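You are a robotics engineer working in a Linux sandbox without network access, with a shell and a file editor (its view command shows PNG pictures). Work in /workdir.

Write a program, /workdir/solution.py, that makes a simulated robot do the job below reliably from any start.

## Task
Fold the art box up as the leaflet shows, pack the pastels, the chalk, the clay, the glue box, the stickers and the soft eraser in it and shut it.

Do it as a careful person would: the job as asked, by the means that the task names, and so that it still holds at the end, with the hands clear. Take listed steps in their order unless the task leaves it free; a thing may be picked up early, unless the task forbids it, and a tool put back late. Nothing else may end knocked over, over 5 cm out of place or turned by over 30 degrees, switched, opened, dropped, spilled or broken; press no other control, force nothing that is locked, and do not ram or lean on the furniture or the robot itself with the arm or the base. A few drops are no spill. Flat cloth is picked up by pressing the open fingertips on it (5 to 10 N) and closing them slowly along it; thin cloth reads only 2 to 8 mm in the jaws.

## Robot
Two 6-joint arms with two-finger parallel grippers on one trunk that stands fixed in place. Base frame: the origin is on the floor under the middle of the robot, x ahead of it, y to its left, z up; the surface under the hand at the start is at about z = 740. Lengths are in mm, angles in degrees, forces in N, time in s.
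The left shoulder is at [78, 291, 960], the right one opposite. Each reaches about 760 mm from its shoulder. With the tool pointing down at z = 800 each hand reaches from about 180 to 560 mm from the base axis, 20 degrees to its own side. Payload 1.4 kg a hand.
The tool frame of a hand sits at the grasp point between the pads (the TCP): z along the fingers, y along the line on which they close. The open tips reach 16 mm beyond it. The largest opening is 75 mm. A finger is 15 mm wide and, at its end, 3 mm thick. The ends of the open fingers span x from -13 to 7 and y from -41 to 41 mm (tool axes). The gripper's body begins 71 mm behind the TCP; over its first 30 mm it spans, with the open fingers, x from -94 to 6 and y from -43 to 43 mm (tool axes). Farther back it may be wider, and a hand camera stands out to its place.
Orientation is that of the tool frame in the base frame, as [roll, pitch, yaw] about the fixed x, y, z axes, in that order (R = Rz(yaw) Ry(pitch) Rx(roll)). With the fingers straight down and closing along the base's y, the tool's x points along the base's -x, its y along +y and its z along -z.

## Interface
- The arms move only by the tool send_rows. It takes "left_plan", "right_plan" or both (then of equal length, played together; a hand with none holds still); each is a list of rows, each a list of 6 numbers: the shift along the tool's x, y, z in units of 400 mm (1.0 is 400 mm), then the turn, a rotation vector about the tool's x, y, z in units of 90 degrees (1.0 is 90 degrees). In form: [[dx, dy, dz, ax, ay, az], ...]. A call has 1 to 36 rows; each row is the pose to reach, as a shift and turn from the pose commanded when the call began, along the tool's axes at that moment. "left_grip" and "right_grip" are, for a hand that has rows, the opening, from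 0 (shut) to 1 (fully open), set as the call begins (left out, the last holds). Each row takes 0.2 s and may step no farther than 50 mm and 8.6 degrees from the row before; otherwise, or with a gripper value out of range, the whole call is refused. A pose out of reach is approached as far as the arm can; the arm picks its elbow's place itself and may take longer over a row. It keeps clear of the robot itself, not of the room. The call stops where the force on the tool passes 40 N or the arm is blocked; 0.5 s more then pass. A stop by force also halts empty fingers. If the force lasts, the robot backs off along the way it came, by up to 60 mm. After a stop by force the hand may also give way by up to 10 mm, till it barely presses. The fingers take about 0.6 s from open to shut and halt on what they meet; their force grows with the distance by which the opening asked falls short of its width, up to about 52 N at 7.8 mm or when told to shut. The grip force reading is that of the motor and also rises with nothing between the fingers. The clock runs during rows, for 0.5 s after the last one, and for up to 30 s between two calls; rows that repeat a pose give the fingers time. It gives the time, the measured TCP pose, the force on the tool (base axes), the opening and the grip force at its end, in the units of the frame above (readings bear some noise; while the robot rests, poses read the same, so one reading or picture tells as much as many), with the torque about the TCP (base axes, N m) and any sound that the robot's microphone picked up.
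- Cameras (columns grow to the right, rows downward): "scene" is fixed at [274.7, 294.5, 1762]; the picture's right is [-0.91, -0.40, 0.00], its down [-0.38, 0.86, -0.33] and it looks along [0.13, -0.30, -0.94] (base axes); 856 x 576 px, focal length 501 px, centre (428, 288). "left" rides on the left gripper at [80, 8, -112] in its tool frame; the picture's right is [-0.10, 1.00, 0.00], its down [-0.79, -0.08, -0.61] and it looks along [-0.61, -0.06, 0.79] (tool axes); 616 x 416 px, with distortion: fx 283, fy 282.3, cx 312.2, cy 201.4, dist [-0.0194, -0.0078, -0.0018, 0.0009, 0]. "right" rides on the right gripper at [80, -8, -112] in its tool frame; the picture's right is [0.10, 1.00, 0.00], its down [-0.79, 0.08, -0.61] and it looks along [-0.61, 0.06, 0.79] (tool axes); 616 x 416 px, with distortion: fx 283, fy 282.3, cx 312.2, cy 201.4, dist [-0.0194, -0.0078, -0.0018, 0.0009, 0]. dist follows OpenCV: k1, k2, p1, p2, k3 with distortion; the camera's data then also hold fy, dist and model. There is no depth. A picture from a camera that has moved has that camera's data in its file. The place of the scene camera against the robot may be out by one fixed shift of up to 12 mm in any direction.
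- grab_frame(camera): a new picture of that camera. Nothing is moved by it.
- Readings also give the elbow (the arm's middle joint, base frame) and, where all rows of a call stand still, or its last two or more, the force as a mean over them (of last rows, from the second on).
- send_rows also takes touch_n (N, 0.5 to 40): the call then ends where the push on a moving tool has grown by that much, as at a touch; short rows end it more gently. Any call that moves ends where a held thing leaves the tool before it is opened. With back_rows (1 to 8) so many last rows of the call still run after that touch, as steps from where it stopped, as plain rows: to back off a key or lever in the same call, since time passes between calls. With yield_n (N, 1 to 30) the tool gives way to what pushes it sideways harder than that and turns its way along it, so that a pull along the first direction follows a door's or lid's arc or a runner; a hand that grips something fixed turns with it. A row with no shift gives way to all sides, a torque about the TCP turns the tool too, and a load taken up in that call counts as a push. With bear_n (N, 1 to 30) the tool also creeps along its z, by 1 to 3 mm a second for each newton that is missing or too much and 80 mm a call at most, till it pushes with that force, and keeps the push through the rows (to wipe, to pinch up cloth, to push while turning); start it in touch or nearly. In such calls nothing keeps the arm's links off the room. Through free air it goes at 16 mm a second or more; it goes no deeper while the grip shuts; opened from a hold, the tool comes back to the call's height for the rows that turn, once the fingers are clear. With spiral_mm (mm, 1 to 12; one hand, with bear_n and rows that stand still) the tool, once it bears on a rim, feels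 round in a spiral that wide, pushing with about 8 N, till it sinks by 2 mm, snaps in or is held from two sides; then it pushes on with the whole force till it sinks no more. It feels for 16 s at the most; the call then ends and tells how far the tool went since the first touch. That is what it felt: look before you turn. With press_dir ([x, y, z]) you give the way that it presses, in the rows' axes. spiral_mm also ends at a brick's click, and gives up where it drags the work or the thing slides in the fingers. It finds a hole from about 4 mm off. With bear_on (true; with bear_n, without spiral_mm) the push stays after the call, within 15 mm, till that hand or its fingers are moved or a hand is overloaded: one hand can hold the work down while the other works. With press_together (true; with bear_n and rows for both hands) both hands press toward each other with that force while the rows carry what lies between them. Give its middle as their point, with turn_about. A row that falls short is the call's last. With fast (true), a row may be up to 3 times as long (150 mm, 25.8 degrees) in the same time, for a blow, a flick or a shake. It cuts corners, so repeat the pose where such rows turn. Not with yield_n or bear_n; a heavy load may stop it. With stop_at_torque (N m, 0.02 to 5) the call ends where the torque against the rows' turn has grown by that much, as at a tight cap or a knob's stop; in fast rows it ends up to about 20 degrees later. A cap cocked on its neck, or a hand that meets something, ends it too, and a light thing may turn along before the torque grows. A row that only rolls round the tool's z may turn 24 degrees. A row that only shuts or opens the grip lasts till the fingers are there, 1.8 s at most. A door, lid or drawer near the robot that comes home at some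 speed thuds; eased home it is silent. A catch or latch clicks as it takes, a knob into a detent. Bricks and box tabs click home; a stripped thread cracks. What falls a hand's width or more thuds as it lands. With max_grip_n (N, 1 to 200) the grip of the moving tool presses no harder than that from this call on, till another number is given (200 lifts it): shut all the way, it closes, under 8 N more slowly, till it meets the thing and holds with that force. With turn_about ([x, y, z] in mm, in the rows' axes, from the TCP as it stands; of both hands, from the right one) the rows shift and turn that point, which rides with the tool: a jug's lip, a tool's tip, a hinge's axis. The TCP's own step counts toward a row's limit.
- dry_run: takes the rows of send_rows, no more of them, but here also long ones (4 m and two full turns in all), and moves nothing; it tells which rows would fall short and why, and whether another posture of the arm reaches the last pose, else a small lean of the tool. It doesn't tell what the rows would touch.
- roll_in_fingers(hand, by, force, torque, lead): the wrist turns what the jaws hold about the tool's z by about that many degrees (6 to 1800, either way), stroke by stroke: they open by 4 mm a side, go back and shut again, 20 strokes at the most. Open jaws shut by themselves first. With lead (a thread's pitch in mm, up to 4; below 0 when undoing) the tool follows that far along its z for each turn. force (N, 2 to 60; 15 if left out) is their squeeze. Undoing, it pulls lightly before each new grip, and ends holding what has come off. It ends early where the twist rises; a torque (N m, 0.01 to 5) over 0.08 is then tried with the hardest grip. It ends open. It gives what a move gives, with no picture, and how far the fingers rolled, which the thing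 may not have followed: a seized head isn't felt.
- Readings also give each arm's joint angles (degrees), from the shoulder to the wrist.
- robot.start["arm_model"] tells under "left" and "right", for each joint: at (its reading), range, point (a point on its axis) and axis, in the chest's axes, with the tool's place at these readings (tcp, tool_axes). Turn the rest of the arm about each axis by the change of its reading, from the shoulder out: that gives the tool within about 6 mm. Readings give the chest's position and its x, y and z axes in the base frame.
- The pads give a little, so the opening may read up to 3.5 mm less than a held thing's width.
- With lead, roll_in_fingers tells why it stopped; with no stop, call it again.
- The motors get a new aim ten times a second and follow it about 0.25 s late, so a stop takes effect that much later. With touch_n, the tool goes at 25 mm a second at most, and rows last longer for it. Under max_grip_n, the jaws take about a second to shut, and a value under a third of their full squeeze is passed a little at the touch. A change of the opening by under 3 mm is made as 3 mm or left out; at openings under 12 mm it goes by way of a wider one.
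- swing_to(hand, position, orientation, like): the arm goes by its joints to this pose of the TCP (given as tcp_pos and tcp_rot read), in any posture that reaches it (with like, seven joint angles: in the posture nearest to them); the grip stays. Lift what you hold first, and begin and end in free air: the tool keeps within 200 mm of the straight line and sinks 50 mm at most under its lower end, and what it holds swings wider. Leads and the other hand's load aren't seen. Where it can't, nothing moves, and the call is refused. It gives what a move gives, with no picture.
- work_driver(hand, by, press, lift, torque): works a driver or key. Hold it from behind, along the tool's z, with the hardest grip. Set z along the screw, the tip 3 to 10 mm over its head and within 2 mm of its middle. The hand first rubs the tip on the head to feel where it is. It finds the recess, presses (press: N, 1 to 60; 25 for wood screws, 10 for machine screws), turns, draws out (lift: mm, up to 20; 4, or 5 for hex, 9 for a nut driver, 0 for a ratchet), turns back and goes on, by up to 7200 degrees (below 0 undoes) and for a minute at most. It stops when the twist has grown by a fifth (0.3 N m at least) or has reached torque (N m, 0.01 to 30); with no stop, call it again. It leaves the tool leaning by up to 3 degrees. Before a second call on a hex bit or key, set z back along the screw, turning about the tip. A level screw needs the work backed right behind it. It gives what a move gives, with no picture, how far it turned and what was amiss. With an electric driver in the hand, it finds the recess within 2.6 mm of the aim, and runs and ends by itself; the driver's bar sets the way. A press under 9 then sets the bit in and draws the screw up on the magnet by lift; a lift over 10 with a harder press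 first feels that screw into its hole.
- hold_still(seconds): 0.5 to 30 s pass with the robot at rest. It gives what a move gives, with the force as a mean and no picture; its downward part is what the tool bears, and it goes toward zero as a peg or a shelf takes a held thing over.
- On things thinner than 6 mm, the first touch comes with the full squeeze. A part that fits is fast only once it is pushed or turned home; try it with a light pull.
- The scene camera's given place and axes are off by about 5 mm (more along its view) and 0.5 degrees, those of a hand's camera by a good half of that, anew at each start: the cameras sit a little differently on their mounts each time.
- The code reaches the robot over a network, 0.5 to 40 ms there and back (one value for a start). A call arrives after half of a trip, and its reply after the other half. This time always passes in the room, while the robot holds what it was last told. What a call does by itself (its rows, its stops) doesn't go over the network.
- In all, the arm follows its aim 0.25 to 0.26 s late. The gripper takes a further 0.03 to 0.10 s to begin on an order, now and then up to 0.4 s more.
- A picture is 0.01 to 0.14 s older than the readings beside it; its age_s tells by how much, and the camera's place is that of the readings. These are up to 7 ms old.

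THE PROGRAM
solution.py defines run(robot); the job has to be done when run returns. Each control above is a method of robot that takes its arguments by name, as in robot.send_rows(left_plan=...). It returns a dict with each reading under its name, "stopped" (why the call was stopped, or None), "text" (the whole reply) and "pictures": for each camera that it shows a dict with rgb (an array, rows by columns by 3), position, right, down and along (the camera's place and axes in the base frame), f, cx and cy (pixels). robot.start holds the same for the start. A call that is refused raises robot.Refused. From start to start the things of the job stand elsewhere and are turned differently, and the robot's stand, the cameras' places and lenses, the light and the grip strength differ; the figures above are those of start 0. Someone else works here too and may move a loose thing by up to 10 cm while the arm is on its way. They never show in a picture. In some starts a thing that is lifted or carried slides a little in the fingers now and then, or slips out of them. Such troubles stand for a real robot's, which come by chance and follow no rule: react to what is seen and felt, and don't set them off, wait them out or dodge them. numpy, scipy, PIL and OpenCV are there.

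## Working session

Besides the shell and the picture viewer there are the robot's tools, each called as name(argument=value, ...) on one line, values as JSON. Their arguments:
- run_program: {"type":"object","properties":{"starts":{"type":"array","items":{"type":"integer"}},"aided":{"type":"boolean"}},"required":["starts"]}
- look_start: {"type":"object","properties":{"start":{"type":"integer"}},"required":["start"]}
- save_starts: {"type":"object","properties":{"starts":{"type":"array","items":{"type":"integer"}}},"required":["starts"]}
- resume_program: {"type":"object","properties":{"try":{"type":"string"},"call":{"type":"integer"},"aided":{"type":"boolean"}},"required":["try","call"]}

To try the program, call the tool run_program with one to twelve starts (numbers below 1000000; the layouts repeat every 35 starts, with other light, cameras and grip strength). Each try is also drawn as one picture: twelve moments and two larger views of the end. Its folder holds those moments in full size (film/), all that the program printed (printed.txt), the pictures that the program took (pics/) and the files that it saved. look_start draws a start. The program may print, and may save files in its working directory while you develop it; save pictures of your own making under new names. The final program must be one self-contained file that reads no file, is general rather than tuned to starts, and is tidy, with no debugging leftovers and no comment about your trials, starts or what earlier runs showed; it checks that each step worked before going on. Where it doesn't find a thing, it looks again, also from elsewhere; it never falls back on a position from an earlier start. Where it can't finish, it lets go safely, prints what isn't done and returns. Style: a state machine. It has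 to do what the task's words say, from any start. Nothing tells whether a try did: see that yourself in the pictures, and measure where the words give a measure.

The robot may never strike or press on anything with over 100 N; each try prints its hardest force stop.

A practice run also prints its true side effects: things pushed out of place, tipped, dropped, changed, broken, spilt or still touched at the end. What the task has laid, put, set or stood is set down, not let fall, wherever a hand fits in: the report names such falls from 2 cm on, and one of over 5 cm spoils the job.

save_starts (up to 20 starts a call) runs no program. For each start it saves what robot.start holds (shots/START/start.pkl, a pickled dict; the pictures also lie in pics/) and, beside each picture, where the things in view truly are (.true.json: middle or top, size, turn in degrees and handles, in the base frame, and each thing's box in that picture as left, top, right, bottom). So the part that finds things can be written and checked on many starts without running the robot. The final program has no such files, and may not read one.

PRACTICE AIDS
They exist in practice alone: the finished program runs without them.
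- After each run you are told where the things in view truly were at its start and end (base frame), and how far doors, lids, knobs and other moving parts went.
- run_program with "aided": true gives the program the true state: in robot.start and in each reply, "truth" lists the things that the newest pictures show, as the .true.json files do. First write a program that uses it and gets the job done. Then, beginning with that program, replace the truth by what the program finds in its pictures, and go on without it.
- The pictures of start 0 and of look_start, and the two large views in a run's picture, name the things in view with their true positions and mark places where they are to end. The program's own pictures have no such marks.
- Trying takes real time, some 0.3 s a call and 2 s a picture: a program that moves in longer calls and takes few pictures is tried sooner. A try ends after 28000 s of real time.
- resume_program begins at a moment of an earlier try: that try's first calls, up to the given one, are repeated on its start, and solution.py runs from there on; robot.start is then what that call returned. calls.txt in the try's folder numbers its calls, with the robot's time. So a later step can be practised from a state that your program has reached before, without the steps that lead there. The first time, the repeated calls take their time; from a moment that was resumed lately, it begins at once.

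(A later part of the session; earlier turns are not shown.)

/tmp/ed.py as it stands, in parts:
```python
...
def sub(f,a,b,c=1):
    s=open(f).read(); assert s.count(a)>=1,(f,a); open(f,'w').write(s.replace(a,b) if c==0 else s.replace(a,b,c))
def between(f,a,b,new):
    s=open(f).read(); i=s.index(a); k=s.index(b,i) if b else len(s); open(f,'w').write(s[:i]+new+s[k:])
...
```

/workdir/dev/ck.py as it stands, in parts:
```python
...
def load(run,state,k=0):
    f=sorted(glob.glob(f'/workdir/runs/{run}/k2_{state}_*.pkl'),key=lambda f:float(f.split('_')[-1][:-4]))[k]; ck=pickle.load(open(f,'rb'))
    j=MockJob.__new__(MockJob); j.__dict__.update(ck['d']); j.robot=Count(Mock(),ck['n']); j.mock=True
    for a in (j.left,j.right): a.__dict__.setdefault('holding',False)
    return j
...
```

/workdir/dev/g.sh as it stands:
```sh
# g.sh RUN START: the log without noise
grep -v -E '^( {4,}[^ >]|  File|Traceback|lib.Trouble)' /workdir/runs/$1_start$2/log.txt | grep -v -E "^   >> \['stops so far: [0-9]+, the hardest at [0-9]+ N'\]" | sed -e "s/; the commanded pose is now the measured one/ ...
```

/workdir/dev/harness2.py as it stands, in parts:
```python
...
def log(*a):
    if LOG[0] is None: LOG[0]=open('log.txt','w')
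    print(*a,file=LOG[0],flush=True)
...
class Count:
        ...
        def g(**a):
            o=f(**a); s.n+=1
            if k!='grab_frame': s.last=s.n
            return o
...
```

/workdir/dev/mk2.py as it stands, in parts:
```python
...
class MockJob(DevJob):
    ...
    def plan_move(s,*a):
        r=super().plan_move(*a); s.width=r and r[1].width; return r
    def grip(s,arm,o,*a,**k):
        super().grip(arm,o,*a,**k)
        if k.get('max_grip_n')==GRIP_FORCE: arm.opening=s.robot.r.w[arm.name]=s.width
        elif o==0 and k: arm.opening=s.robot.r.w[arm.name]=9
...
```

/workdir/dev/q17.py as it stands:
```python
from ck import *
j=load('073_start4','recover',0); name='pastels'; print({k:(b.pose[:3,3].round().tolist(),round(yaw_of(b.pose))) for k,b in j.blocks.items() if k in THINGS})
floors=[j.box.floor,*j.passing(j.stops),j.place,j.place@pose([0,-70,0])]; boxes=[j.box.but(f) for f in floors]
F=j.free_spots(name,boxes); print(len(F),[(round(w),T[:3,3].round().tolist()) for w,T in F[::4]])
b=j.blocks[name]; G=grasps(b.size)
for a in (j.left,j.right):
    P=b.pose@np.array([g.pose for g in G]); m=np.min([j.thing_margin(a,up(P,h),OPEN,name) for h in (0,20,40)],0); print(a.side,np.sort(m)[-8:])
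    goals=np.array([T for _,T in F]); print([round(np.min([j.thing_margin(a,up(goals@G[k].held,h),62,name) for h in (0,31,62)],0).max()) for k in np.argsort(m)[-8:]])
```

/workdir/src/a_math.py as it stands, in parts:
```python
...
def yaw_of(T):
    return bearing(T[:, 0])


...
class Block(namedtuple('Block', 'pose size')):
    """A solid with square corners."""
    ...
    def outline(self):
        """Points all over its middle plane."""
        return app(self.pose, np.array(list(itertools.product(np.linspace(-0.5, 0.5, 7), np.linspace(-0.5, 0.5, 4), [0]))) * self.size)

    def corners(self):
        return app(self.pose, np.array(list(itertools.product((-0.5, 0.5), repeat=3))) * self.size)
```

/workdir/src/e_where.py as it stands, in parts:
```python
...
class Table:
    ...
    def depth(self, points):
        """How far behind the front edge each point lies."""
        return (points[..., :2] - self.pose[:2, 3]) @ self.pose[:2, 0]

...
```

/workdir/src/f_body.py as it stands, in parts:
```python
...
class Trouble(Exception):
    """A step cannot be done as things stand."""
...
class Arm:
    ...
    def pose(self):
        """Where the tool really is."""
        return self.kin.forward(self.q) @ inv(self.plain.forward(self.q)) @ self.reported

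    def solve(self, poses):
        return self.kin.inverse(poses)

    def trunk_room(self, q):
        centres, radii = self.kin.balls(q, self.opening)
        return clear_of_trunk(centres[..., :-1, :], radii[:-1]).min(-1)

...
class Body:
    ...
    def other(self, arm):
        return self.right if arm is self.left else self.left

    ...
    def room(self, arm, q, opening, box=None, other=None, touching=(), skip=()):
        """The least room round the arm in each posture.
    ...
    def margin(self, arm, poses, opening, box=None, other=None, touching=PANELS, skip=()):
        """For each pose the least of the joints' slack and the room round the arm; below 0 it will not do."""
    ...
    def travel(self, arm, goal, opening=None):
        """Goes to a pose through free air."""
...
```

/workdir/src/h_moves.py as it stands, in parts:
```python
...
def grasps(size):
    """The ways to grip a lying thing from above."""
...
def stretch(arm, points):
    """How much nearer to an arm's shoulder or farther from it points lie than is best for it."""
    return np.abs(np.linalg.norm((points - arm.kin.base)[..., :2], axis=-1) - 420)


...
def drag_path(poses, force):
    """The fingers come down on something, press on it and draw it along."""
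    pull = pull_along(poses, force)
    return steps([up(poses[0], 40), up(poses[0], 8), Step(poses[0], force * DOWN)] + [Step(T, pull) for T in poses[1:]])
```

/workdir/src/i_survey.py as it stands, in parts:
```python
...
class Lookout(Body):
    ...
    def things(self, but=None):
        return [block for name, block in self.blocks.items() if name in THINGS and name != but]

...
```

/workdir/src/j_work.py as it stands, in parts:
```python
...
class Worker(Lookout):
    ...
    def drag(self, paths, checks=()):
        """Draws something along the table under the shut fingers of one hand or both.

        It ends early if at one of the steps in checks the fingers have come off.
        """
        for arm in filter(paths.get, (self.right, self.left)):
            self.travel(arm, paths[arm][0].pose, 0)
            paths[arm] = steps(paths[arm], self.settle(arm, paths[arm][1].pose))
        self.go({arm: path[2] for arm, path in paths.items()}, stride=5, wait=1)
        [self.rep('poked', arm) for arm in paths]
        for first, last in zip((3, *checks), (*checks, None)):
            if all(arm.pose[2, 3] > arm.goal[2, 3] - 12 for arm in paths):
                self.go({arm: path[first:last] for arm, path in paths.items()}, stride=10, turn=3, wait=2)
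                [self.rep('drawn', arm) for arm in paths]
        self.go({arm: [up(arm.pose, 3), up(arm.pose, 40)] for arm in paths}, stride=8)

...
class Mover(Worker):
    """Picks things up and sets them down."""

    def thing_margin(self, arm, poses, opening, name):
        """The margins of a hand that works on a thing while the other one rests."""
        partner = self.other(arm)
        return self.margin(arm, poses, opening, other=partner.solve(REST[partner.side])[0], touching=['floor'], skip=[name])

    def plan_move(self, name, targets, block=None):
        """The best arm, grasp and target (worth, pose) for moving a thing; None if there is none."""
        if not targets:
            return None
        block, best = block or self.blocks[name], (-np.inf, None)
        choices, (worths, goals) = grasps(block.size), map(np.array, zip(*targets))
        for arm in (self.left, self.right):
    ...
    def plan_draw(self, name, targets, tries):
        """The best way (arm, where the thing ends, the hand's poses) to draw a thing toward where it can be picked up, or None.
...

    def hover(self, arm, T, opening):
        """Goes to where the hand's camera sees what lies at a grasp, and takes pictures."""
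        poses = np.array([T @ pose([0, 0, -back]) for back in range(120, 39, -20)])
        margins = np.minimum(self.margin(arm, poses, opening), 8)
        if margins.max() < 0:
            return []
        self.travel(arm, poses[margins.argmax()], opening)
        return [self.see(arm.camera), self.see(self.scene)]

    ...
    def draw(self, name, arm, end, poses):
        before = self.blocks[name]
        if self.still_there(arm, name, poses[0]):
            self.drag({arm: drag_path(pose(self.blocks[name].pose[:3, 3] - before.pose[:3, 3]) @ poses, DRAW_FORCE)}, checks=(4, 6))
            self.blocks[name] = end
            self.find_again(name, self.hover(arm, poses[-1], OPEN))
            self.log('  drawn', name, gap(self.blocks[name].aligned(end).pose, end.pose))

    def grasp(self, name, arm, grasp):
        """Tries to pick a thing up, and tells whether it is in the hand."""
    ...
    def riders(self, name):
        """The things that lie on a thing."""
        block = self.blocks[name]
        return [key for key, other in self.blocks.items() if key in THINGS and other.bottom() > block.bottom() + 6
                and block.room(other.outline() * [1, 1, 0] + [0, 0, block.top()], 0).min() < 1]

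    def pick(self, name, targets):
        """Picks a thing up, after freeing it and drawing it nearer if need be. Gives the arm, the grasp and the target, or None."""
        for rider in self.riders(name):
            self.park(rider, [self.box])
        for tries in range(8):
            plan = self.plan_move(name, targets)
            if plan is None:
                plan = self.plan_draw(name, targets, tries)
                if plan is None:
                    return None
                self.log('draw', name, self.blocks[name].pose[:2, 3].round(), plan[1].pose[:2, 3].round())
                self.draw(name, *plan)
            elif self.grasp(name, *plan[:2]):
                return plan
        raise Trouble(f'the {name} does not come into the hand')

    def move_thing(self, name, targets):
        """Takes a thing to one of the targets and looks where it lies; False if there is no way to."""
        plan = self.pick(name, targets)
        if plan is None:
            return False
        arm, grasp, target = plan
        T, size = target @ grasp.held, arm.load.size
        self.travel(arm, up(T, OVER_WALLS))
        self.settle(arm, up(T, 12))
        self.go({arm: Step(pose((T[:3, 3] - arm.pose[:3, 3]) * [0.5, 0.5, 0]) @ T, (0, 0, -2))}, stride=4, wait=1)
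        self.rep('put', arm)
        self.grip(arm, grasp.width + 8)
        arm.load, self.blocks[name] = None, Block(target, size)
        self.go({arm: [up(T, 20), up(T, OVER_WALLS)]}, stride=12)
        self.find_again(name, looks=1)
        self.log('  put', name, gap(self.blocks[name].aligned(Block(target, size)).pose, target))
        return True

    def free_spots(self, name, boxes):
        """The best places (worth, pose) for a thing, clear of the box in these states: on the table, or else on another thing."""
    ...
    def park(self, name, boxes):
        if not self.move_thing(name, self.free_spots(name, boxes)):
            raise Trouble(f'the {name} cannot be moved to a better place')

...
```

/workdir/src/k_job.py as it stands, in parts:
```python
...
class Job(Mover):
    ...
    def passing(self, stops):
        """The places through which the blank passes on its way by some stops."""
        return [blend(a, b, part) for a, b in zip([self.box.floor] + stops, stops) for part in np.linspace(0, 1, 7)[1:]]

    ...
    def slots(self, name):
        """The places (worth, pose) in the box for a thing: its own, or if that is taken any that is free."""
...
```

```bash
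cd /workdir; cat src/f_body.py; cat dev/ck.py dev/ed.py
```

```text
# ---------------------------------------------------------------- moving the arms

class Trouble(Exception):
    """A step cannot be done as things stand."""


class NoWay(Trouble):
    """An arm cannot get where it should; it has run into nothing."""


class Step(namedtuple('Step', 'pose force point', defaults=((0, 0, 0), TIP))):
    """A pose of the tool, and the force with which a point of the tool is to push there."""

    def moved(self, T):
        return Step(T @ self.pose, T[:3, :3] @ np.asarray(self.force, float), self.point)


def steps(path, T=np.eye(4)):
    """A pose, a step or a list of them as a list of steps, moved by T."""
    path = path if isinstance(path, list) else [path]
    return [(step if isinstance(step, Step) else Step(step)).moved(T) for step in path]


class Arm:
    """An arm's readings, and its kinematics both as read (plain) and as calibrated (kin)."""
    adrift = True  # whether the commanded pose is known only roughly
    holding = False  # whether the jaws are shut on something
    load = None  # the thing that it carries

    def __init__(self, side, mirror=1):
        self.side, self.mirror = side, mirror
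        self.plain, self.kin = Kinematics(side), Kinematics(side, 0 * ARM_DOUBT)
        self.name = side if mirror == 1 else {'left': 'right', 'right': 'left'}[side]
        self.camera = Camera(self.name, self)
        self.command = self.goal = None

    def read(self, reply):
        self.q = np.array(reply[self.name + '_joint angles'], float)[JOINTS]
        turn = Rotation.from_euler('xyz', reply[self.name + '_tcp_rot'], degrees=True).as_matrix()
        self.reported = self.reflect(pose(reply[self.name + '_tcp_pos'], turn))
        self.force = np.multiply(reply[self.name + '_wrist_force'], [1, self.mirror, 1])
        self.opening = reply[self.name + '_grip_width']
        if self.command is None:
            self.command = self.goal = self.reported

    def reflect(self, T):
        """Turns a pose as the robot has it into the one that the program has, or back."""
        return T * np.outer([1, self.mirror, 1, 1], [1, self.mirror, 1, 1])

    @property
    def pose(self):
        """Where the tool really is."""
        return self.kin.forward(self.q) @ inv(self.plain.forward(self.q)) @ self.reported

    def solve(self, poses):
        return self.kin.inverse(poses)

    def trunk_room(self, q):
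        centres, radii = self.kin.balls(q, self.opening)
        return clear_of_trunk(centres[..., :-1, :], radii[:-1]).min(-1)

    def posture(self, T):
        """The joint angles for a pose that the arm is about to go to."""
        q, slack = self.solve(T)
        if slack < -2 or self.trunk_room(q) < min(self.trunk_room(self.q) - 1, 0):
            raise NoWay(f'a pose is out of reach of the {self.name} arm')
        return q

    def pushing(self, q, force, point=TIP):
        """The joint angles to command: beyond the wanted ones by as much as the soft joints give under a force."""
        T, points, axes = self.kin.chain(q)
        levers = (T[..., :3, :3] @ np.asarray(point, float) + T[..., :3, 3])[..., None, :] - points
        torques = np.cross(axes, levers / 1000) @ np.asarray(force, float)
        return q + np.degrees(torques / STIFFNESS) + torques * FLEX

    def command_for(self, step):
        return self.plain.forward(self.pushing(self.posture(step.pose), step.force, step.point))


class Body:
    """Both arms, and what they have to keep clear of.

    With mirror = -1 the program sees the robot and the room with left and right swapped.
    """

    def __init__(self, robot):
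        self.robot, self.reply = robot, robot.start
        self.reset(1)

    def reset(self, mirror):
        self.left, self.right, self.scene = Arm('left', mirror), Arm('right', mirror), Camera('scene')
        self.mirror, self.box, self.blocks, self.heard = mirror, None, {}, ''
        self.note(self.reply)

    def note(self, reply):
        self.reply = {name: value for name, value in reply.items() if name != 'pictures'}
        for arm in (self.left, self.right):
            arm.read(reply)
        self.heard += ' '.join(line for line in reply.get('text', '').split('\n') if line.startswith('heard'))
        return reply

    def other(self, arm):
        return self.right if arm is self.left else self.left

    def see(self, camera):
        balls = [arm.kin.balls(arm.q, arm.opening) for arm in (self.left, self.right)]
        picture = self.robot.grab_frame(camera=camera.name)['pictures'][camera.name]
        return View(camera, picture if self.mirror == 1 else reflected(picture), [np.concatenate(part) for part in zip(*balls)])

    def anchor(self, arm, command=None):
        """Commands a pose outright, so that rows count from a known one. The pose must be in free air."""
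        command = arm.command if command is None else command
        T = arm.reflect(command)
        turn = Rotation.from_matrix(T[:3, :3]).as_euler('xyz', degrees=True)
        self.note(self.robot.swing_to(hand=arm.name, position=T[:3, 3].tolist(), orientation=turn.tolist()))
        arm.command, arm.adrift = command, False

    def room(self, arm, q, opening, box=None, other=None, touching=(), skip=()):
        """The least room round the arm in each posture.

        The fingers may meet the panels in touching, and with the floor the table; what is in skip does not count at all.
        """
        centres, radii = arm.kin.balls(q, opening)
        hand = slice(FINGER_BALLS, len(radii) - 12)
        own = np.linalg.norm(centres[..., hand, None, :] - centres[..., None, -3:, :], axis=-1) - radii[hand, None] - radii[-3:] - 5
        centres, radii = centres[..., :-1, :], radii[:-1]
        if arm.load is not None:
            T = arm.kin.forward(q) @ arm.load.pose
            length, width, height = arm.load.size
            spots = np.array([(x * (length - height) / 2, y * (width - height) / 2, 0)
                              for x in (-1, -0.33, 0.33, 1) for y in (-1, 1)])
            held = spots @ np.swapaxes(T[..., :3, :3], -1, -2) + T[..., None, :3, 3]
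            centres, radii = np.concatenate([centres, held], -2), np.r_[radii, np.full(len(spots), height * 0.6)]
        room = clear_of_trunk(centres, radii + 12)
        if 'partner' not in skip:
            partner = self.other(arm)
            others, other_radii = partner.kin.balls(partner.q if other is None else other, partner.opening)
            squares = (centres ** 2).sum(-1)[..., None] + (others ** 2).sum(-1) - 2 * centres @ others.T
            room = np.minimum(room, (np.sqrt(np.maximum(squares, 0)) - 1.25 * other_radii).min(-1) - 1.25 * radii - 4)
        for name, block in self.blocks.items():
            if name not in skip:
                room = np.minimum(room, block.room(centres, radii))
        if (box or self.box) is not None:
            room = np.minimum(room, (box or self.box).room(centres, radii, skip, touching))
        height = (centres[..., 2] - radii - TABLE)[..., FINGER_BALLS * ('floor' in touching):]
        return np.min([room.min(-1), height.min(-1), own.min((-1, -2))], 0)

    def margin(self, arm, poses, opening, box=None, other=None, touching=PANELS, skip=()):
        """For each pose the least of the joints' slack and the room round the arm; below 0 it will not do."""
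        q, margin = arm.solve(np.asarray(poses))
        reached = margin > 0
        if reached.any():
            room = self.room(arm, q[reached], np.broadcast_to(opening, margin.shape)[reached], box, other, touching, skip)
            margin[reached] = np.minimum(margin[reached], room)
        return margin

    def route(self, arm, goal, opening, skip=0):
        """Postures that lead to the goal through free air, and by how much they keep clear; skip rules out the likeliest."""
        first, last = arm.plain.inverse(arm.command)[0], arm.posture(goal)
        levers = np.array([8, 8, 6, 4, 3.5, 2.5])  # about how many mm the hand moves for a degree of each joint
        ends = self.room(arm, np.array([first, last]), opening)
        random, count = np.random.default_rng(skip), 160
        spread = np.linspace(0.2, 1, count)[:, None]

        def raised(q, level):
            moves = random.uniform([0, 0, -60], [130, 80, 130], (count, 3)) * spread ** 0.5
            moves[:5] = np.outer(level, [1, 0, 0])
            T = arm.kin.forward(q)
            inward = unit((arm.kin.base - T[:3, 3]) * [1, 1, 0])
            lifted, slack = arm.solve(np.array([up(pose(max(pull, 0) * inward) @ T @ pose([0, 0, -back]), height) for height, back, pull in moves]))
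            return np.where(slack[:, None] > 0, lifted, q)

        starts, stops = raised(first, np.arange(5) * 40), raised(last, np.arange(5) * 40)
        middles = (starts + stops) / 2
        middles[5:] += (spread * random.normal([-4, -5, 0, 0, 0, 0], [18, 14, 18, 20, 20, 20], (count, 6)))[5:]
        routes = np.stack(np.broadcast_arrays(first, starts, np.clip(middles, *(LIMITS + [3, -3]).T), stops, last), 1)
        costs = np.linalg.norm(np.diff(routes, axis=1) * levers, axis=-1).sum(1)
        costs += 4 * (arm.load is not None) * arm.kin.forward(routes)[..., 2, 3].max(1)
        best = None
        for stops in routes[np.argsort(costs)[skip:]]:
            way = np.vstack([np.linspace(a, b, int(np.linalg.norm((a - b) * levers) / 25) + 2)[1:]
                             for a, b in zip(stops, stops[1:]) if np.abs(a - b).max() > 0.01] or [last])
            wanted = np.minimum(ends[0] + 0.1 * np.linalg.norm((way - first) * levers, axis=1),
                                ends[1] + 0.1 * np.linalg.norm((way - last) * levers, axis=1))
            spare = (self.room(arm, way, opening) - np.minimum(wanted - 3, 20)).min()
            if best is None or spare > best[1]:
                best = way, spare
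            if spare >= 0:
                break
        return best

    def travel(self, arm, goal, opening=None):
        """Goes to a pose through free air."""
        for skip in (0, 10, 30):
            way, spare = self.route(arm, goal, max(arm.opening, opening or 0), skip)
            if spare < -22:
                raise NoWay(f'there is no free way for the {arm.name} arm')
            arm.goal, commands = goal, list(arm.plain.forward(way[(len(way) - 1) % 2::2]))
            try:
                self.play({arm: commands}, {} if opening is None else {arm: opening}, 49 if arm.load is None else 26, 8.4)
            except NoWay:
                continue
            if arm.adrift or (gap(arm.command, arm.reported) > [20, 8]).any():
                self.anchor(arm)
            return
        raise NoWay(f'the {arm.name} arm does not get where it should')

    def go(self, paths, openings=(), **options):
        """Moves one arm or both along straight lines through their steps."""
        paths = {arm: steps(path) for arm, path in paths.items()}
        commands = {arm: [arm.command_for(step) for step in path] for arm, path in paths.items()}
        for arm, path in paths.items():
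            arm.goal = path[-1].pose
        self.play(commands, dict(openings), **options)

    def grip(self, arm, opening, wait=3, **options):
        self.play({arm: [arm.command]}, {arm: opening}, wait=wait, **options)

    def play(self, commands, openings, stride=25, turn=8, wait=0, **options):
        """Sends the commanded poses as rows; wait rows more repeat the last."""
        rows = {arm: [arm.command] for arm in commands}
        for k in range(max(map(len, commands.values()))):
            legs = {arm: (rows[arm][-1], path[min(k, len(path) - 1)]) for arm, path in commands.items()}
            count = max(1, math.ceil(max((gap(*leg) / [stride, turn]).max() for leg in legs.values())))
            for arm, leg in legs.items():
                rows[arm] += [blend(*leg, (i + 1) / count) for i in range(count)]
        rows = {arm: path[1:] + path[-1:] * wait for arm, path in rows.items()}
        while any(rows.values()):
            call, done = dict(options), 36
            for arm, path in rows.items():
                shifts = [arm.reflect(inv(arm.command) @ row) for row in path[:done]]
                call[arm.name + '_plan'] = [np.r_[T[:3, 3] / 400, logr(T[:3, :3]) / (np.pi / 2)].tolist() for T in shifts]
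                if arm in openings:
                    call[arm.name + '_grip'] = float(np.clip(openings[arm] / OPEN, 0, 1))
                arm.holding = openings.get(arm, 0) == 0 and (arm.holding or openings.get(arm) == 0) and arm.opening > 0.7
            reply = self.note(self.robot.send_rows(**call))
            stop = reply['stopped'] or ''
            short = re.search(r'out of reach.*\(row (\d+):.*short by ([\d.]+) mm and ([\d.]+)', reply['text'])
            for arm, path in rows.items():
                if stop:
                    arm.command = arm.reported
                elif short:
                    before, row = ([arm.command] + path)[:int(short[1]) + 1][-2:]
                    arm.command = blend(row, before, min((np.float32(short.groups()[1:]) / (gap(before, row) + 1)).max(), 1))
                else:
                    arm.command = path[:done][-1]
                arm.adrift |= bool(stop or short)
            if 'left the tool' in stop and not any(arm.holding and arm.name in stop for arm in rows):
                done = int(re.search(r'row (\d+)', stop + ' row 1')[1])  # the fingers only lost touch with something
                return self.play({arm: path[min(done, len(path) - 1):] for arm, path in rows.items()}, openings, stride, turn, **options)
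            if stop or short:
                raise Trouble(f'an arm was {stop}') if stop else NoWay('a move fell short')
            rows = {arm: path[done:] for arm, path in rows.items()}
import sys; sys.path.insert(0,'/workdir/dev')
from mk2 import *
import harness2,io
harness2.LOG[0]=io.StringIO()
def load(run,state,k=0):
    f=sorted(glob.glob(f'/workdir/runs/{run}/k2_{state}_*.pkl'),key=lambda f:float(f.split('_')[-1][:-4]))[k]; ck=pickle.load(open(f,'rb'))
    j=MockJob.__new__(MockJob); j.__dict__.update(ck['d']); j.robot=Count(Mock(),ck['n']); j.mock=True
    for a in (j.left,j.right): a.__dict__.setdefault('holding',False)
    return j
if __name__=='__main__':
  for s in (18,14,0,2,13,25,32):
    j=load(f'058_start{s}','front_ears'); w,place,way=j.best_way(j.right,ear_ways(j.box,'far_front_ear'))
    out=[]
    for k in (9,11,12,13):
        T=place@way.path[k].pose; q=j.right.solve(T)[0]; c,r=j.right.kin.balls(q,3); c2,r2=j.left.kin.balls(j.left.q,60)
        D=np.linalg.norm(c[:,None]-c2,axis=-1)-r[:,None]-r2; a,b=np.unravel_index(D.argmin(),D.shape)
        tr=j.table.room(c,r); out.append((k,round(D.min()),int(a),int(b),round(tr.min()),int(tr.argmin())))
    print(s,round(w),out,q, app(inv(place),c[40]))
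import re,os
os.chdir('/workdir')
def sub(f,a,b,c=1):
    s=open(f).read(); assert s.count(a)>=1,(f,a); open(f,'w').write(s.replace(a,b) if c==0 else s.replace(a,b,c))
def between(f,a,b,new):
    s=open(f).read(); i=s.index(a); k=s.index(b,i) if b else len(s); open(f,'w').write(s[:i]+new+s[k:])
A,B,C,D,ET,EW,F,H,I,W,K=['src/'+n+'.py' for n in 'a_math b_arm c_box d_view e_track e_where f_body h_moves i_survey j_work k_job'.split()]
```

```bash
cd /workdir; grep -n "^==" runs/073_start7/log.txt | tail -20; ls runs/073_start7/*.pkl | tail -12; sed -n '/^def pokes/,$p' src/h_moves.py | head -120
```

```text
126:== fold_flap at call 334, 636 s, cpu 0.0
133:== set_box at call 351, 662 s, cpu 3.0
136:== pack at call 356, 667 s, cpu 0.7
145:== pack at call 379, 701 s, cpu 1.5
179:== pack at call 426, 789 s, cpu 4.2
230:== pack at call 491, 907 s, cpu 3.6
254:== pack at call 525, 966 s, cpu 2.0
263:== pack at call 543, 992 s, cpu 0.9
269:== recover at call 549, 996 s, cpu 0.8
272:== pack at call 556, 1004 s, cpu 0.3
278:== recover at call 563, 1008 s, cpu 0.8
281:== pack at call 570, 1016 s, cpu 0.3
287:== recover at call 577, 1020 s, cpu 0.8
290:== pack at call 584, 1027 s, cpu 0.3
296:== recover at call 591, 1031 s, cpu 0.9
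299:== pack at call 598, 1039 s, cpu 0.3
305:== recover at call 605, 1043 s, cpu 0.8
308:== pack at call 612, 1051 s, cpu 0.3
314:== recover at call 619, 1055 s, cpu 0.8
317:== pack at call 626, 1062 s, cpu 0.3
runs/073_start7/thing_510.pkl
runs/073_start7/thing_513.pkl
runs/073_start7/thing_527.pkl
runs/073_start7/thing_533.pkl
runs/073_start7/thing_545.pkl
runs/073_start7/thing_551.pkl
runs/073_start7/thing_565.pkl
runs/073_start7/thing_579.pkl
runs/073_start7/thing_593.pkl
runs/073_start7/thing_607.pkl
runs/073_start7/thing_621.pkl
runs/073_start7/views.pkl
def pokes(arm, points, pitch, spin, turn):
    """The shut fingers on each of some points, in one stance; they touch with their lower edge."""
    headings = [bearing(point - arm.kin.base) + turn for point in points]
    return np.array([tip_at(point + Rz(heading) @ [6 * sin(pitch), 0, 4 * abs(sin(pitch))], hand_down(heading, pitch, 0, spin))
                     for point, heading in zip(points, headings)])


def handle_on(block, way):
    """Where on its top a thing is best pressed to draw it along a way without tipping it, and by how much that may be missed."""
    lead = 0.9 * block.size[2] * unit(way) @ block.pose[:3, :2]  # so far ahead of the fingers the thing bears on the table
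    return -lead / 2, (block.size[:2] - np.abs(lead)) / 2


def pull_along(poses, force):
    return force * (DOWN + 0.4 * unit(app(poses[-1], TIP) - app(poses[0], TIP) + 1e-6))


def drag_path(poses, force):
    """The fingers come down on something, press on it and draw it along."""
    pull = pull_along(poses, force)
    return steps([up(poses[0], 40), up(poses[0], 8), Step(poses[0], force * DOWN)] + [Step(T, pull) for T in poses[1:]])
```

```bash
cd /workdir; sed -n 254,275p runs/073_start7/log.txt | cut -c1-220; ls runs/073_start7/k2_pack*; cat > dev/q18.py <<'EOF'
from ck import *
j=load('073_start7','pack',5); name='stickers'
print({k:(b.pose[:3,3].round().tolist(),round(yaw_of(b.pose))) for k,b in j.blocks.items() if k in THINGS})
arm,end,poses=j.plan_draw(name,j.slots(name),0)
print(arm.side,end.pose[:3,3].round())
for s in drag_path(poses,DRAW_FORCE):
    q,sl=arm.solve(s.pose); print(round(float(sl),1),round(float(arm.trunk_room(q)),1))
T=poses[0]
ps=np.array([T @ pose([0, 0, -back]) for back in range(120, 39, -20)])
print(j.margin(arm,ps,OPEN), [arm.trunk_room(arm.solve(p)[0]) for p in ps])
EOF
cd dev; python3 q18.py
```

```text
== pack at call 525, 966 s, cpu 2.0
SNAP 34 look 0.82 [ 423. -158.] -7 err [-0.2 -1.5  0.2] tilt 0 top=84/87
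  found soft eraser [ 323.7 -582.8  748. ] err [ 1.6 -1.5  0. ] -1 (60, 26, 16) tilt 0 views 2
  pick soft eraser right [1.4 0.1]
  at soft eraser: r tip [ -44.6 -434.7    2.9] err [ 0.8 -0.6  2.3] [ 0.  -0.2 -0. ] F [ 0.2 -0.1 -0.1] w 51.2
  lifted: r tip [ -47.4 -433.6   34.8] err [-1.9  0.6 -5.8] [0.3 0.2 0. ] F [ 2.3 -1.5 -2.3] w 25.1
  put: r tip [-29.1 -38.3  26.2] err [ 1.  -0.9  3.9] [ 0.1 -0.4  0.1] F [ 1.1 -0.7  4.2] w 25.1
  found soft eraser [ 389.9 -194.   768.8] err [ 1.6 -0.7 -0.2] 0 (60, 26, 16) tilt 0 views 2
  put soft eraser [2.9 0.4]
== pack at call 543, 992 s, cpu 0.9
SNAP 35 look 0.82 [ 423. -157.] -7 err [-0.  -0.2  0.2] tilt 0 
draw stickers [  69. -482.] [ 197. -609.]
  found stickers [  69.6 -482.   750. ] err [ 1.4 -0.9  0. ] -1 (50, 50, 20) tilt 0 views 2
  pick stickers right [0.2 1. ]
PRINT pack: a pose is out of reach of the right arm
== recover at call 549, 996 s, cpu 0.8
  CLOSE right 1 [-285.7 -404.2  165. ]
SNAP 36 look 0.84 [ 422. -157.] -7 err [-1.2 -0.6  0.2] tilt 0 flap=99/76
== pack at call 556, 1004 s, cpu 0.3
SNAP 37 look 0.84 [ 423. -157.] -7 err [-0.9 -0.8  0.2] tilt 0 flap=98/76
draw stickers [  70. -482.] [ 197. -609.]
  found stickers [  69.1 -481.1  750. ] err [1. 0. 0.] -1 (50, 50, 20) tilt 0 views 2
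runs/073_start7/k2_pack_1003.90.pkl
runs/073_start7/k2_pack_1015.70.pkl
runs/073_start7/k2_pack_1027.40.pkl
runs/073_start7/k2_pack_1039.10.pkl
runs/073_start7/k2_pack_1050.80.pkl
runs/073_start7/k2_pack_1062.50.pkl
runs/073_start7/k2_pack_666.70.pkl
runs/073_start7/k2_pack_700.70.pkl
runs/073_start7/k2_pack_789.00.pkl
runs/073_start7/k2_pack_907.30.pkl
runs/073_start7/k2_pack_965.70.pkl
runs/073_start7/k2_pack_991.70.pkl
{'stickers': ([69.0, -482.0, 750.0], 35), 'glue box': ([468.0, -167.0, 753.0], 83), 'pastels': ([395.0, -126.0, 751.0], -7), 'chalk': ([394.0, -125.0, 770.0], -9), 'clay': ([389.0, -191.0, 752.0], -8), 'soft eraser': ([390.0, -194.0, 769.0], -8)}
right [ 197. -609.  750.]
27.5 -4.2
34.1 -2.7
35.7 -2.4
32.9 13.5
29.8 30.7
26.3 49.4
22.3 55.2
17.9 52.0
12.7 48.1
[ 7.7  9.5  9.1  1.9 -1.8] [np.float64(35.63090108515081), np.float64(28.407721201186348), np.float64(21.184679084408685), np.float64(13.961822738791511), np.float64(10.28960594092382)]
```

```bash
cd /workdir; cat dev/map.py | head -40; sh dev/g.sh 073 4 200 | head -60; cd dev; python3 q17.py
```

```text
from ck import *
def job(n=2):
    j=MockJob.__new__(MockJob); j.__dict__.update(pickle.load(open(f'/tmp/fake/{n}.pkl','rb'))); j.robot=Count(Mock(),0); return j
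if __name__=='__main__':
    j=job(); j.blocks={}
    grip=pinch(24,-80+15+0,-28,-1)
    for yaw in (-30,-20,-10,0):
        for x in (370,385,400,415,430,445):
            row=[]
            for y in (-160,-100,-40,20):
                P=on_table(x,y,yaw); j.box=Box(P)
                h=j.best_way(j.right,far_press_ways(-1))
                g=pinch(24,-80-app(h[2].path[-1].pose,TIP)[1] if h else -15,-28,-1)
                m=j.margin(j.left,carry_path(g,P,P@pose([-9,0,0])),20,skip=[*PANELS,'partner'])
                t=[j.best_way(j.right,w,[(0,P)]) for w in tray_ways(30)]
                row.append(f"h{h[0] if h else -99:4.0f} c{m.min():4.0f}@{m.argmin():2d} t"+''.join('.' if a is None else '%x'%int(min(a[0]-a[2].worth,15)) for a in t))
            print(yaw,x,' | '.join(row),flush=True)
blank [ 419.8 -364.7] -37.9 err [-0.2  1.3] 0.1 offsets [ 0.1 -0.  -0.  -1.7  0.5 -1.1  0.1  0.6  0.7  0.  -0. ] [-0.3  0.2  0.6  0.6 -0.1 -2.8 -0.1  0.8 -0.2  0.1 -0.1]
things [('past', (3, 0, 1, 17)), ('glue', (-1, 2, 0, 20)), ('stic', (0, 3, 0, 20)), ('chal', (3, 2, 1, 21)), ('clay', (-1, 3, -1, 18)), ('soft', (-1, 1, -3, 16))]
table [ 217.8 -217.8] -45.0 [(array([ 0.7, -0.7,  0. ]), np.float64(992.7779207859127)), (array([-0.7, -0.7,  0. ]), np.float64(376.1808075912433))]
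== plan_work at call 73, 124 s, cpu 27.1
work -22.5 [ 400. -130.] -15 [(385, -327, -15), (400, -130, -15)] {'clay', 'pastels', 'chalk'} ['pastels', 'clay'] 0
  found clay [504.8  10.1 749. ] err [-0.5  0.7  0. ] -1 (75, 30, 18) tilt 0 views 4
  pick clay right [1.5 0.1]
  at clay: r tip [-163.8  346.8    2.8] err [ 0.6 -0.  -0.3] [-0.1  0.1 -0.2] F [ 0.3  0.1 -0.3] w 56.0
  lifted: r tip [-163.8  344.6   35.2] err [-0.7 -3.4 -7.9] [-1.2  0.3 -0. ] F [ 1.   0.2 -1.6] w 29.4
  put: r tip [  91.4 -327.     2.7] err [ 0.4  1.7 -0.4] [ 0.4 -0.2 -0.2] F [0.5 0.4 1.6] w 29.4
  found clay [ 291.8 -678.7  749. ] err [0.6 0.5 0. ] 1 (75, 30, 18) tilt 0 views 2
  put clay [2.2 0.6]
draw pastels [656.  64.] [569.  14.]
  found pastels [655.2  65.6 748.5] err [1.8 0.5 0.5] -1 (92, 54, 17) tilt 0 views 2
  pick pastels left [1.9 2.1]
  CLOSE left 1 [-72.6 492.8  18.2]
  poked: l tip [-80.6 489.8  14.1] err [-8.  -3.  -4.1] [-0.6  2.1 -0.3] F [-3.3 -2.2 11.7] w 0.0
  CLOSE left 1 [-78.9 477.3  18.2]
  drawn: l tip [-82.8 478.1  13.3] err [-4.   0.8 -4.9] [-0.5  1.2 -0.1] F [ 0.7  4.3 11.5] w 0.0
  CLOSE left 1 [-91.4 446.2  18.2]
  drawn: l tip [-92.9 444.2  13.5] err [-1.5 -2.  -4.8] [-0.5  0.4 -0.2] F [2.  2.2 9.9] w 0.0
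  drawn: l tip [-112.   395.8   13.6] err [-1.9 -3.9 -4.6] [-0.5  0.7 -0.6] F [ 1.1  2.5 10.1] w 0.0
  found pastels [570.1  13.6 748.5] err [2.7 2.3 0.5] -1 (92, 54, 17) tilt 0 views 2
  drawn pastels [0.7 9.9]
PRINT plan_work: the pastels cannot be moved to a better place
== recover at call 107, 213 s, cpu 28.9
SNAP 0 look 0.95 [ 420. -365.] -38 err [-0.2 -0.1 -0.1] tilt 0 
== plan_work at call 114, 230 s, cpu 0.3
work -18.5 [ 400. -130.] -15 [(410, -327, -21), (400, -130, -15)] {'pastels', 'chalk'} ['pastels'] 0
PRINT plan_work: the pastels cannot be moved to a better place
== recover at call 119, 233 s, cpu 18.2
SNAP 1 look 0.95 [ 420. -365.] -38 err [-0.2 -0.2 -0.1] tilt 0 
== plan_work at call 123, 256 s, cpu 0.3
work -18.5 [ 400. -130.] -15 [(410, -327, -21), (400, -130, -15)] {'pastels', 'chalk'} ['pastels'] 0
PRINT plan_work: the pastels cannot be moved to a better place
== recover at call 128, 258 s, cpu 18.0
SNAP 2 look 0.95 [ 420. -365.] -38 err [-0.1 -0.2 -0.1] tilt 0 
== plan_work at call 131, 280 s, cpu 0.2
work -18.5 [ 400. -130.] -15 [(410, -327, -21), (400, -130, -15)] {'pastels', 'chalk'} ['pastels'] 0
PRINT plan_work: the pastels cannot be moved to a better place
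== recover at call 136, 282 s, cpu 19.0
SNAP 3 look 0.95 [ 420. -365.] -38 err [-0.1 -0.3 -0.1] tilt 0 
== plan_work at call 139, 305 s, cpu 0.2
work -18.5 [ 400. -130.] -15 [(410, -327, -15), (400, -130, -15)] {'pastels', 'chalk'} ['pastels'] 0
PRINT plan_work: the pastels cannot be moved to a better place
== recover at call 144, 308 s, cpu 18.6
SNAP 4 look 0.95 [ 420. -365.] -38 err [-0.1 -0.3 -0.1] tilt 0 
== plan_work at call 146, 329 s, cpu 0.2
PRINT Not done: the box is not folded up, nothing is packed and it is not shut.
== None at call 151, 332 s, cpu 0.0
{'pastels': ([570.0, 14.0, 748.0], 134), 'stickers': ([216.0, -608.0, 750.0], -5), 'chalk': ([705.0, -82.0, 750.0], 129), 'soft eraser': ([336.0, -621.0, 748.0], 142), 'glue box': ([87.0, -510.0, 750.0], 70), 'clay': ([292.0, -679.0, 749.0], 1)}
206 [(-64, [490.0, -660.0, 748.0]), (-65, [450.0, -680.0, 748.0]), (-65, [510.0, -640.0, 748.0]), (-65, [470.0, -660.0, 748.0]), (-65, [510.0, -660.0, 748.0]), (-65, [450.0, -660.0, 748.0]), (-66, [470.0, -680.0, 748.0]), (-67, [530.0, -660.0, 748.0]), (-67, [490.0, -640.0, 748.0]), (-67, [490.0, -680.0, 748.0]), (-67, [430.0, -700.0, 748.0]), (-67, [450.0, -700.0, 748.0]), (-67, [510.0, -680.0, 748.0]), (-68, [430.0, -680.0, 748.0]), (-68, [470.0, -700.0, 748.0]), (-68, [530.0, -640.0, 748.0]), (-68, [530.0, -680.0, 748.0]), (-69, [490.0, -700.0, 748.0]), (-69, [550.0, -680.0, 748.0]), (-70, [510.0, -700.0, 748.0]), (-70, [550.0, -660.0, 748.0]), (-70, [410.0, -700.0, 748.0]), (-70, [530.0, -700.0, 748.0]), (-73, [570.0, -680.0, 748.0]), (-74, [550.0, -700.0, 748.0]), (-14, [450.0, -680.0, 748.0]), (-15, [430.0, -700.0, 748.0]), (-15, [450.0, -660.0, 748.0]), (-15, [490.0, -660.0, 748.0]), (-15, [470.0, -660.0, 748.0]), (-16, [470.0, -680.0, 748.0]), (-16, [450.0, -700.0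, 748.0]), (-16, [430.0, -680.0, 748.0]), (-17, [510.0, -660.0, 748.0]), (-17, [490.0, -680.0, 748.0]), (-17, [410.0, -700.0, 748.0]), (-17, [470.0, -700.0, 748.0]), (-17, [510.0, -640.0, 748.0]), (-18, [490.0, -640.0, 748.0]), (-19, [510.0, -680.0, 748.0]), (-19, [490.0, -700.0, 748.0]), (-19, [530.0, -660.0, 748.0]), (-20, [530.0, -680.0, 748.0]), (-20, [510.0, -700.0, 748.0]), (-21, [530.0, -640.0, 748.0]), (-22, [550.0, -680.0, 748.0]), (-22, [530.0, -700.0, 748.0]), (-23, [550.0, -660.0, 748.0]), (-26, [550.0, -700.0, 748.0]), (-26, [570.0, -680.0, 748.0]), (-30, [216.0, -608.0, 768.0]), (-30, [292.0, -679.0, 766.0])]
left [-2.6  1.3 12.7 18.4 22.4 26.4 28.3 29.7]
[-115, -115, -95, -95, -95, -77, -77, -77]
right [-13.6 -11.7  -9.7  -8.3  -7.7  -7.5  -6.8  -6. ]
[18, 18, 11, 34, 0, 11, 7, 27]
```

```bash
cd /workdir; cat > dev/q19.py <<'EOF'
from ck import *
import time
j=load('073_start4','recover',0); name='pastels'
floors=[j.box.floor,*j.passing(j.stops),j.place,j.place@pose([0,-70,0])]; boxes=[j.box.but(f) for f in floors]
F=j.free_spots(name,boxes); b=j.blocks[name]; G=grasps(b.size)
print(j.box.corners('flap').round(), j.box.corners('near_wing').round())
for x in range(440,640,20):
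  row=''
  for y in range(-100,101,20):
    best=''
    for yaw in (0,45,90,135):
        B=Block(pose([x,y,TABLE+8.5],Rz(yaw)),b.size); o=B.outline()
        if j.table.depth(B.pose[:3,3])<25: continue
        on=j.box.room(o,0).min()<8
        P=B.pose@np.array([g.pose for g in G])
        m=[np.min([j.margin(a,up(P,h),OPEN,other=j.other(a).solve(REST[j.other(a).side])[0],skip=[name]) for h in (0,20,40)],0).max() for a in (j.left,j.right)]
        if min(m)>2: best+=('o' if on else 'X')
    row+=f'{best:5s}'
  print(x,row)
EOF
cd dev; time python3 q19.py
```

```text
[[ 679. -182.  741.]
 [ 697. -140.  741.]
 [ 570.  -41.  741.]
 [ 533.  -69.  741.]] [[ 525.  -71.  741.]
 [ 479.  -58.  741.]
 [ 427. -124.  741.]
 [ 422. -158.  741.]
 [ 425. -179.  741.]
 [ 433. -190.  741.]]
440 ooo  oooo oooo oXoo                                    
460 ooo  ooo  oooo oooo XXoo                               
480 ooo  ooo  ooo  oooo Xooo XXXX                          
500 ooo  ooo  ooo  ooo  Xooo XXXX XXXX                     
520 ooo  ooo  ooo  ooo  oooo XXXX XXXX XXX                 
540 ooo  ooo  ooo  ooo  ooo  XXoo XXXX XXX  XXX            
560 oo   oo   ooo  ooo  ooo  Xoo  XXX  XXX  XXX  XXX       
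580 o    oo   oo   oo   ooo  Xo   XX   XXX  XXX  XX   XX   
600      o    oo   oo   o    Xo   X    X    XX   XX   X    
620                     o    X    X    X    X              
real	0m4.829s
user	0m4.954s
sys	0m0.080s
```

```bash
cd /workdir; cat > dev/e8.py <<'EOF'
from ed import *
sub(W,"""        for arm in filter(paths.get, (self.right, self.left)):
            self.travel(arm, paths[arm][0].pose, 0)
""","""        for arm in filter(paths.get, (self.right, self.left)):
            self.grip(arm, 0, 1)
            self.travel(arm, paths[arm][0].pose)
""")
sub(W,'''    def hover(self, arm, T, opening):''','''    def relays(self, name, targets):
        """Free places (worth, pose) close by, to which one hand can shift a thing so that it can be taken on to a target."""
        block = self.blocks[name]
        if not self.plan_move(name, [(0, block.pose)]):
            return []
        spots = [Block(pose([*block.pose[:2, 3] + shift, TABLE + block.size[2] / 2], Rz(yaw)), block.size)
                 for shift in itertools.product(range(-100, 101, 20), repeat=2) for yaw in range(0, 180, 45)]
        spots = [spot for spot in spots if self.table.depth(spot.pose[:3, 3]) > 35
                 and min(other.room(spot.outline(), 0).min() for other in [self.box, *self.things(but=name)]) > 15]
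        spots.sort(key=lambda spot: max(stretch(arm, spot.pose[:3, 3]) for arm in (self.left, self.right)))
        return [(0, spot.pose @ pose(R=Rz(yaw))) for spot in spots[:20] if self.plan_move(name, targets, spot) for yaw in (0, 180)]

    def hover(self, arm, T, opening):''')
between(W,"    def pick(self, name, targets):","    def move_thing(",'''    def bring_nearer(self, name, targets):
        """Shifts or draws a thing toward where it can be taken to a target; False if there is no way to."""
        relays = self.relays(name, targets)
        if self.plan_move(name, relays):
            return self.move_thing(name, relays)
        plan = self.plan_draw(name, targets, self.draws[name])
        if plan is not None:
            self.log('draw', name, self.blocks[name].pose[:2, 3].round(), plan[1].pose[:2, 3].round())
            self.draws[name] += 1
            self.draw(name, *plan)
        return plan is not None

    def pick(self, name, targets):
        """Picks a thing up, after freeing it and bringing it nearer if need be. Gives the arm, the grasp and the target, or None."""
        for rider in self.riders(name):
            self.park(rider, [self.box])
        for _ in range(8):
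            plan = self.plan_move(name, targets)
            if plan is None and not self.bring_nearer(name, targets):
                return None
            if plan is not None and self.grasp(name, *plan[:2]):
                return plan
        raise Trouble(f'the {name} does not come into the hand')

''')
sub(W,'''    """Picks things up and sets them down."""
''','''    """Picks things up and sets them down."""

    def __init__(self, robot):
        super().__init__(robot)
        self.draws = Counter()  # how often each thing has been drawn
''')
EOF
cd dev; python3 e8.py; cd ..; grep -n "def things" -A4 src/i_survey.py; cat dev/mk2.py | head -60; cat dev/all.py; grep -n "__dict__" dev/harness2.py dev/fake.py
```

```text
163:    def things(self, but=None):
164-        return [block for name, block in self.blocks.items() if name in THINGS and name != but]
165-
166-    def find_near(self, name, views, looks):
167-        """A thing that is near where it was: in these pictures or, after at least so many looks, in those of the nearer hand."""
"""mk2.py stop [from] [run]: offline reach check from a checkpoint, then write the dev stub"""
import sys,os,glob,pickle,traceback
from harness2 import *
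import shots
class Mock:
    Refused=Exception
    def __init__(s): s.start={}; s.t=0; s.w={}
    def swing_to(s,**k): return dict(stopped=None,text='',time_s=s.t)
    def hold_still(s,seconds): s.t+=seconds; return dict(stopped=None,text="",time_s=s.t)
    def send_rows(s,**k):
        r=dict(stopped=None,text='heard: click')
        for n in ('left','right'):
            if n+'_grip' in k: s.w[n]=max(k[n+'_grip']*75,2 if k.get('max_grip_n')!=GRIP_FORCE else 0)
        s.t+=.2*len(k.get('left_plan') or k['right_plan'])+.5; r['time_s']=s.t; return r
class MockJob(DevJob):
    def check_lid(s): return None
    def note(s,r):
        if 'left_tcp_pos' in r: return super().note(r)
        for a in (s.left,s.right): a.q=a.kin.inverse(a.goal)[0]; a.reported=a.plain.forward(a.q); a.opening=s.robot.r.w.get(a.name,a.opening)
        s.t=r['time_s']; s.heard+='click'; return r
    def plan_move(s,*a):
        r=super().plan_move(*a); s.width=r and r[1].width; return r
    def grip(s,arm,o,*a,**k):
        super().grip(arm,o,*a,**k)
        if k.get('max_grip_n')==GRIP_FORCE: arm.opening=s.robot.r.w[arm.name]=s.width
        elif o==0 and k: arm.opening=s.robot.r.w[arm.name]=9
def brief(f='log.txt'): return ''.join(l for l in open(f) if not l.startswith('  ') or any(k in l for k in ('CLOSE','route')))
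if __name__=='__main__':
    stop=sys.argv[1] if len(sys.argv)>1 and sys.argv[1]!='-' else None
    open('/workdir/solution.py','w').write(f"import sys; sys.path.insert(0,'/workdir/dev')\nfrom harness2 import *\ndef run(robot): launch(robot,{stop!r})\n")
    if len(sys.argv)>2:
        m=Mock(); os.makedirs('/tmp/mock',exist_ok=True); os.chdir('/tmp/mock')
        f=max(glob.glob(f'/workdir/runs/{sys.argv[3] if len(sys.argv)>3 else "*"}/k2_{sys.argv[2]}_*.pkl'),key=os.path.getmtime); ck=pickle.load(open(f,'rb')); os.utime(f)
        print('resume',f.split('/')[3],'call',ck['n']); m.start['time_s']=m.t=ck['d']['t']
        try: launch(m,stop,MockJob); print(brief(),'mock ok')
        except Exception: print(open('log.txt').read()[-1500:])
"""all.py stop [starts]: mock runs from the fake surveys"""
from mk2 import *
import harness2,multiprocessing,io
import lib; lib.print=lambda *a:None
def one(n):
    harness2.LOG[0]=io.StringIO(); j=MockJob.__new__(MockJob); j.__dict__.update(pickle.load(open(f'/tmp/fake/{n}.pkl','rb'))); j.robot=Count(Mock(),0); j.visits=Counter(); j.working='survey'; state='plan_work'; t=time.process_time()
    try:
        k=0
        while state and state!=sys.argv[1] and k<55: k+=1; j.visits[state]+=1; log(f'[{state}]'); state=getattr(j,state)()
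    except Trouble as e: log('FAIL',e)
    except Exception: log(traceback.format_exc()[-700:])
    L=[l.strip() for l in harness2.LOG[0].getvalue().split('\n') if l and (not l.startswith('  ') or 'CLOSE' in l and int(l.split()[2])<0 or 'route' in l and int(l.split()[2])<-8)]
    return f'{n} ({time.process_time()-t:.0f}s) '+' '.join(l for l,m in zip(L,L[1:]+['[']) if not(l[0]=='[' and m[0]=='['))
with multiprocessing.Pool(2) as p:
    for r in p.imap(one,[int(a) for a in sys.argv[2:]] or range(35)): print(r,flush=True)
dev/harness2.py:119:View.__getstate__=lambda v:{k:x for k,x in v.__dict__.items() if k not in('blue','hue','card','blank','raw')}
dev/harness2.py:128:        j=cls.__new__(cls); j.__dict__.update(visits=Counter(),working='survey'); j.__dict__.update(ck['d']); j.robot=Count(robot,ck['n']); state=ck['state']
dev/harness2.py:136:            if not mock: pickle.dump(dict(d={k:v for k,v in j.__dict__.items() if k not in('robot','views','see')},n=j.robot.last,state=state),open(f'k2_{state}_{j.t:.2f}.pkl','wb'))
dev/harness2.py:145:    o=View.__new__(View); o.__dict__.update(v.__dict__); return o
dev/fake.py:27:    pickle.dump({k:v for k,v in j.__dict__.items() if k!='robot'},open(f'/tmp/fake/{n}.pkl','wb'))
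```

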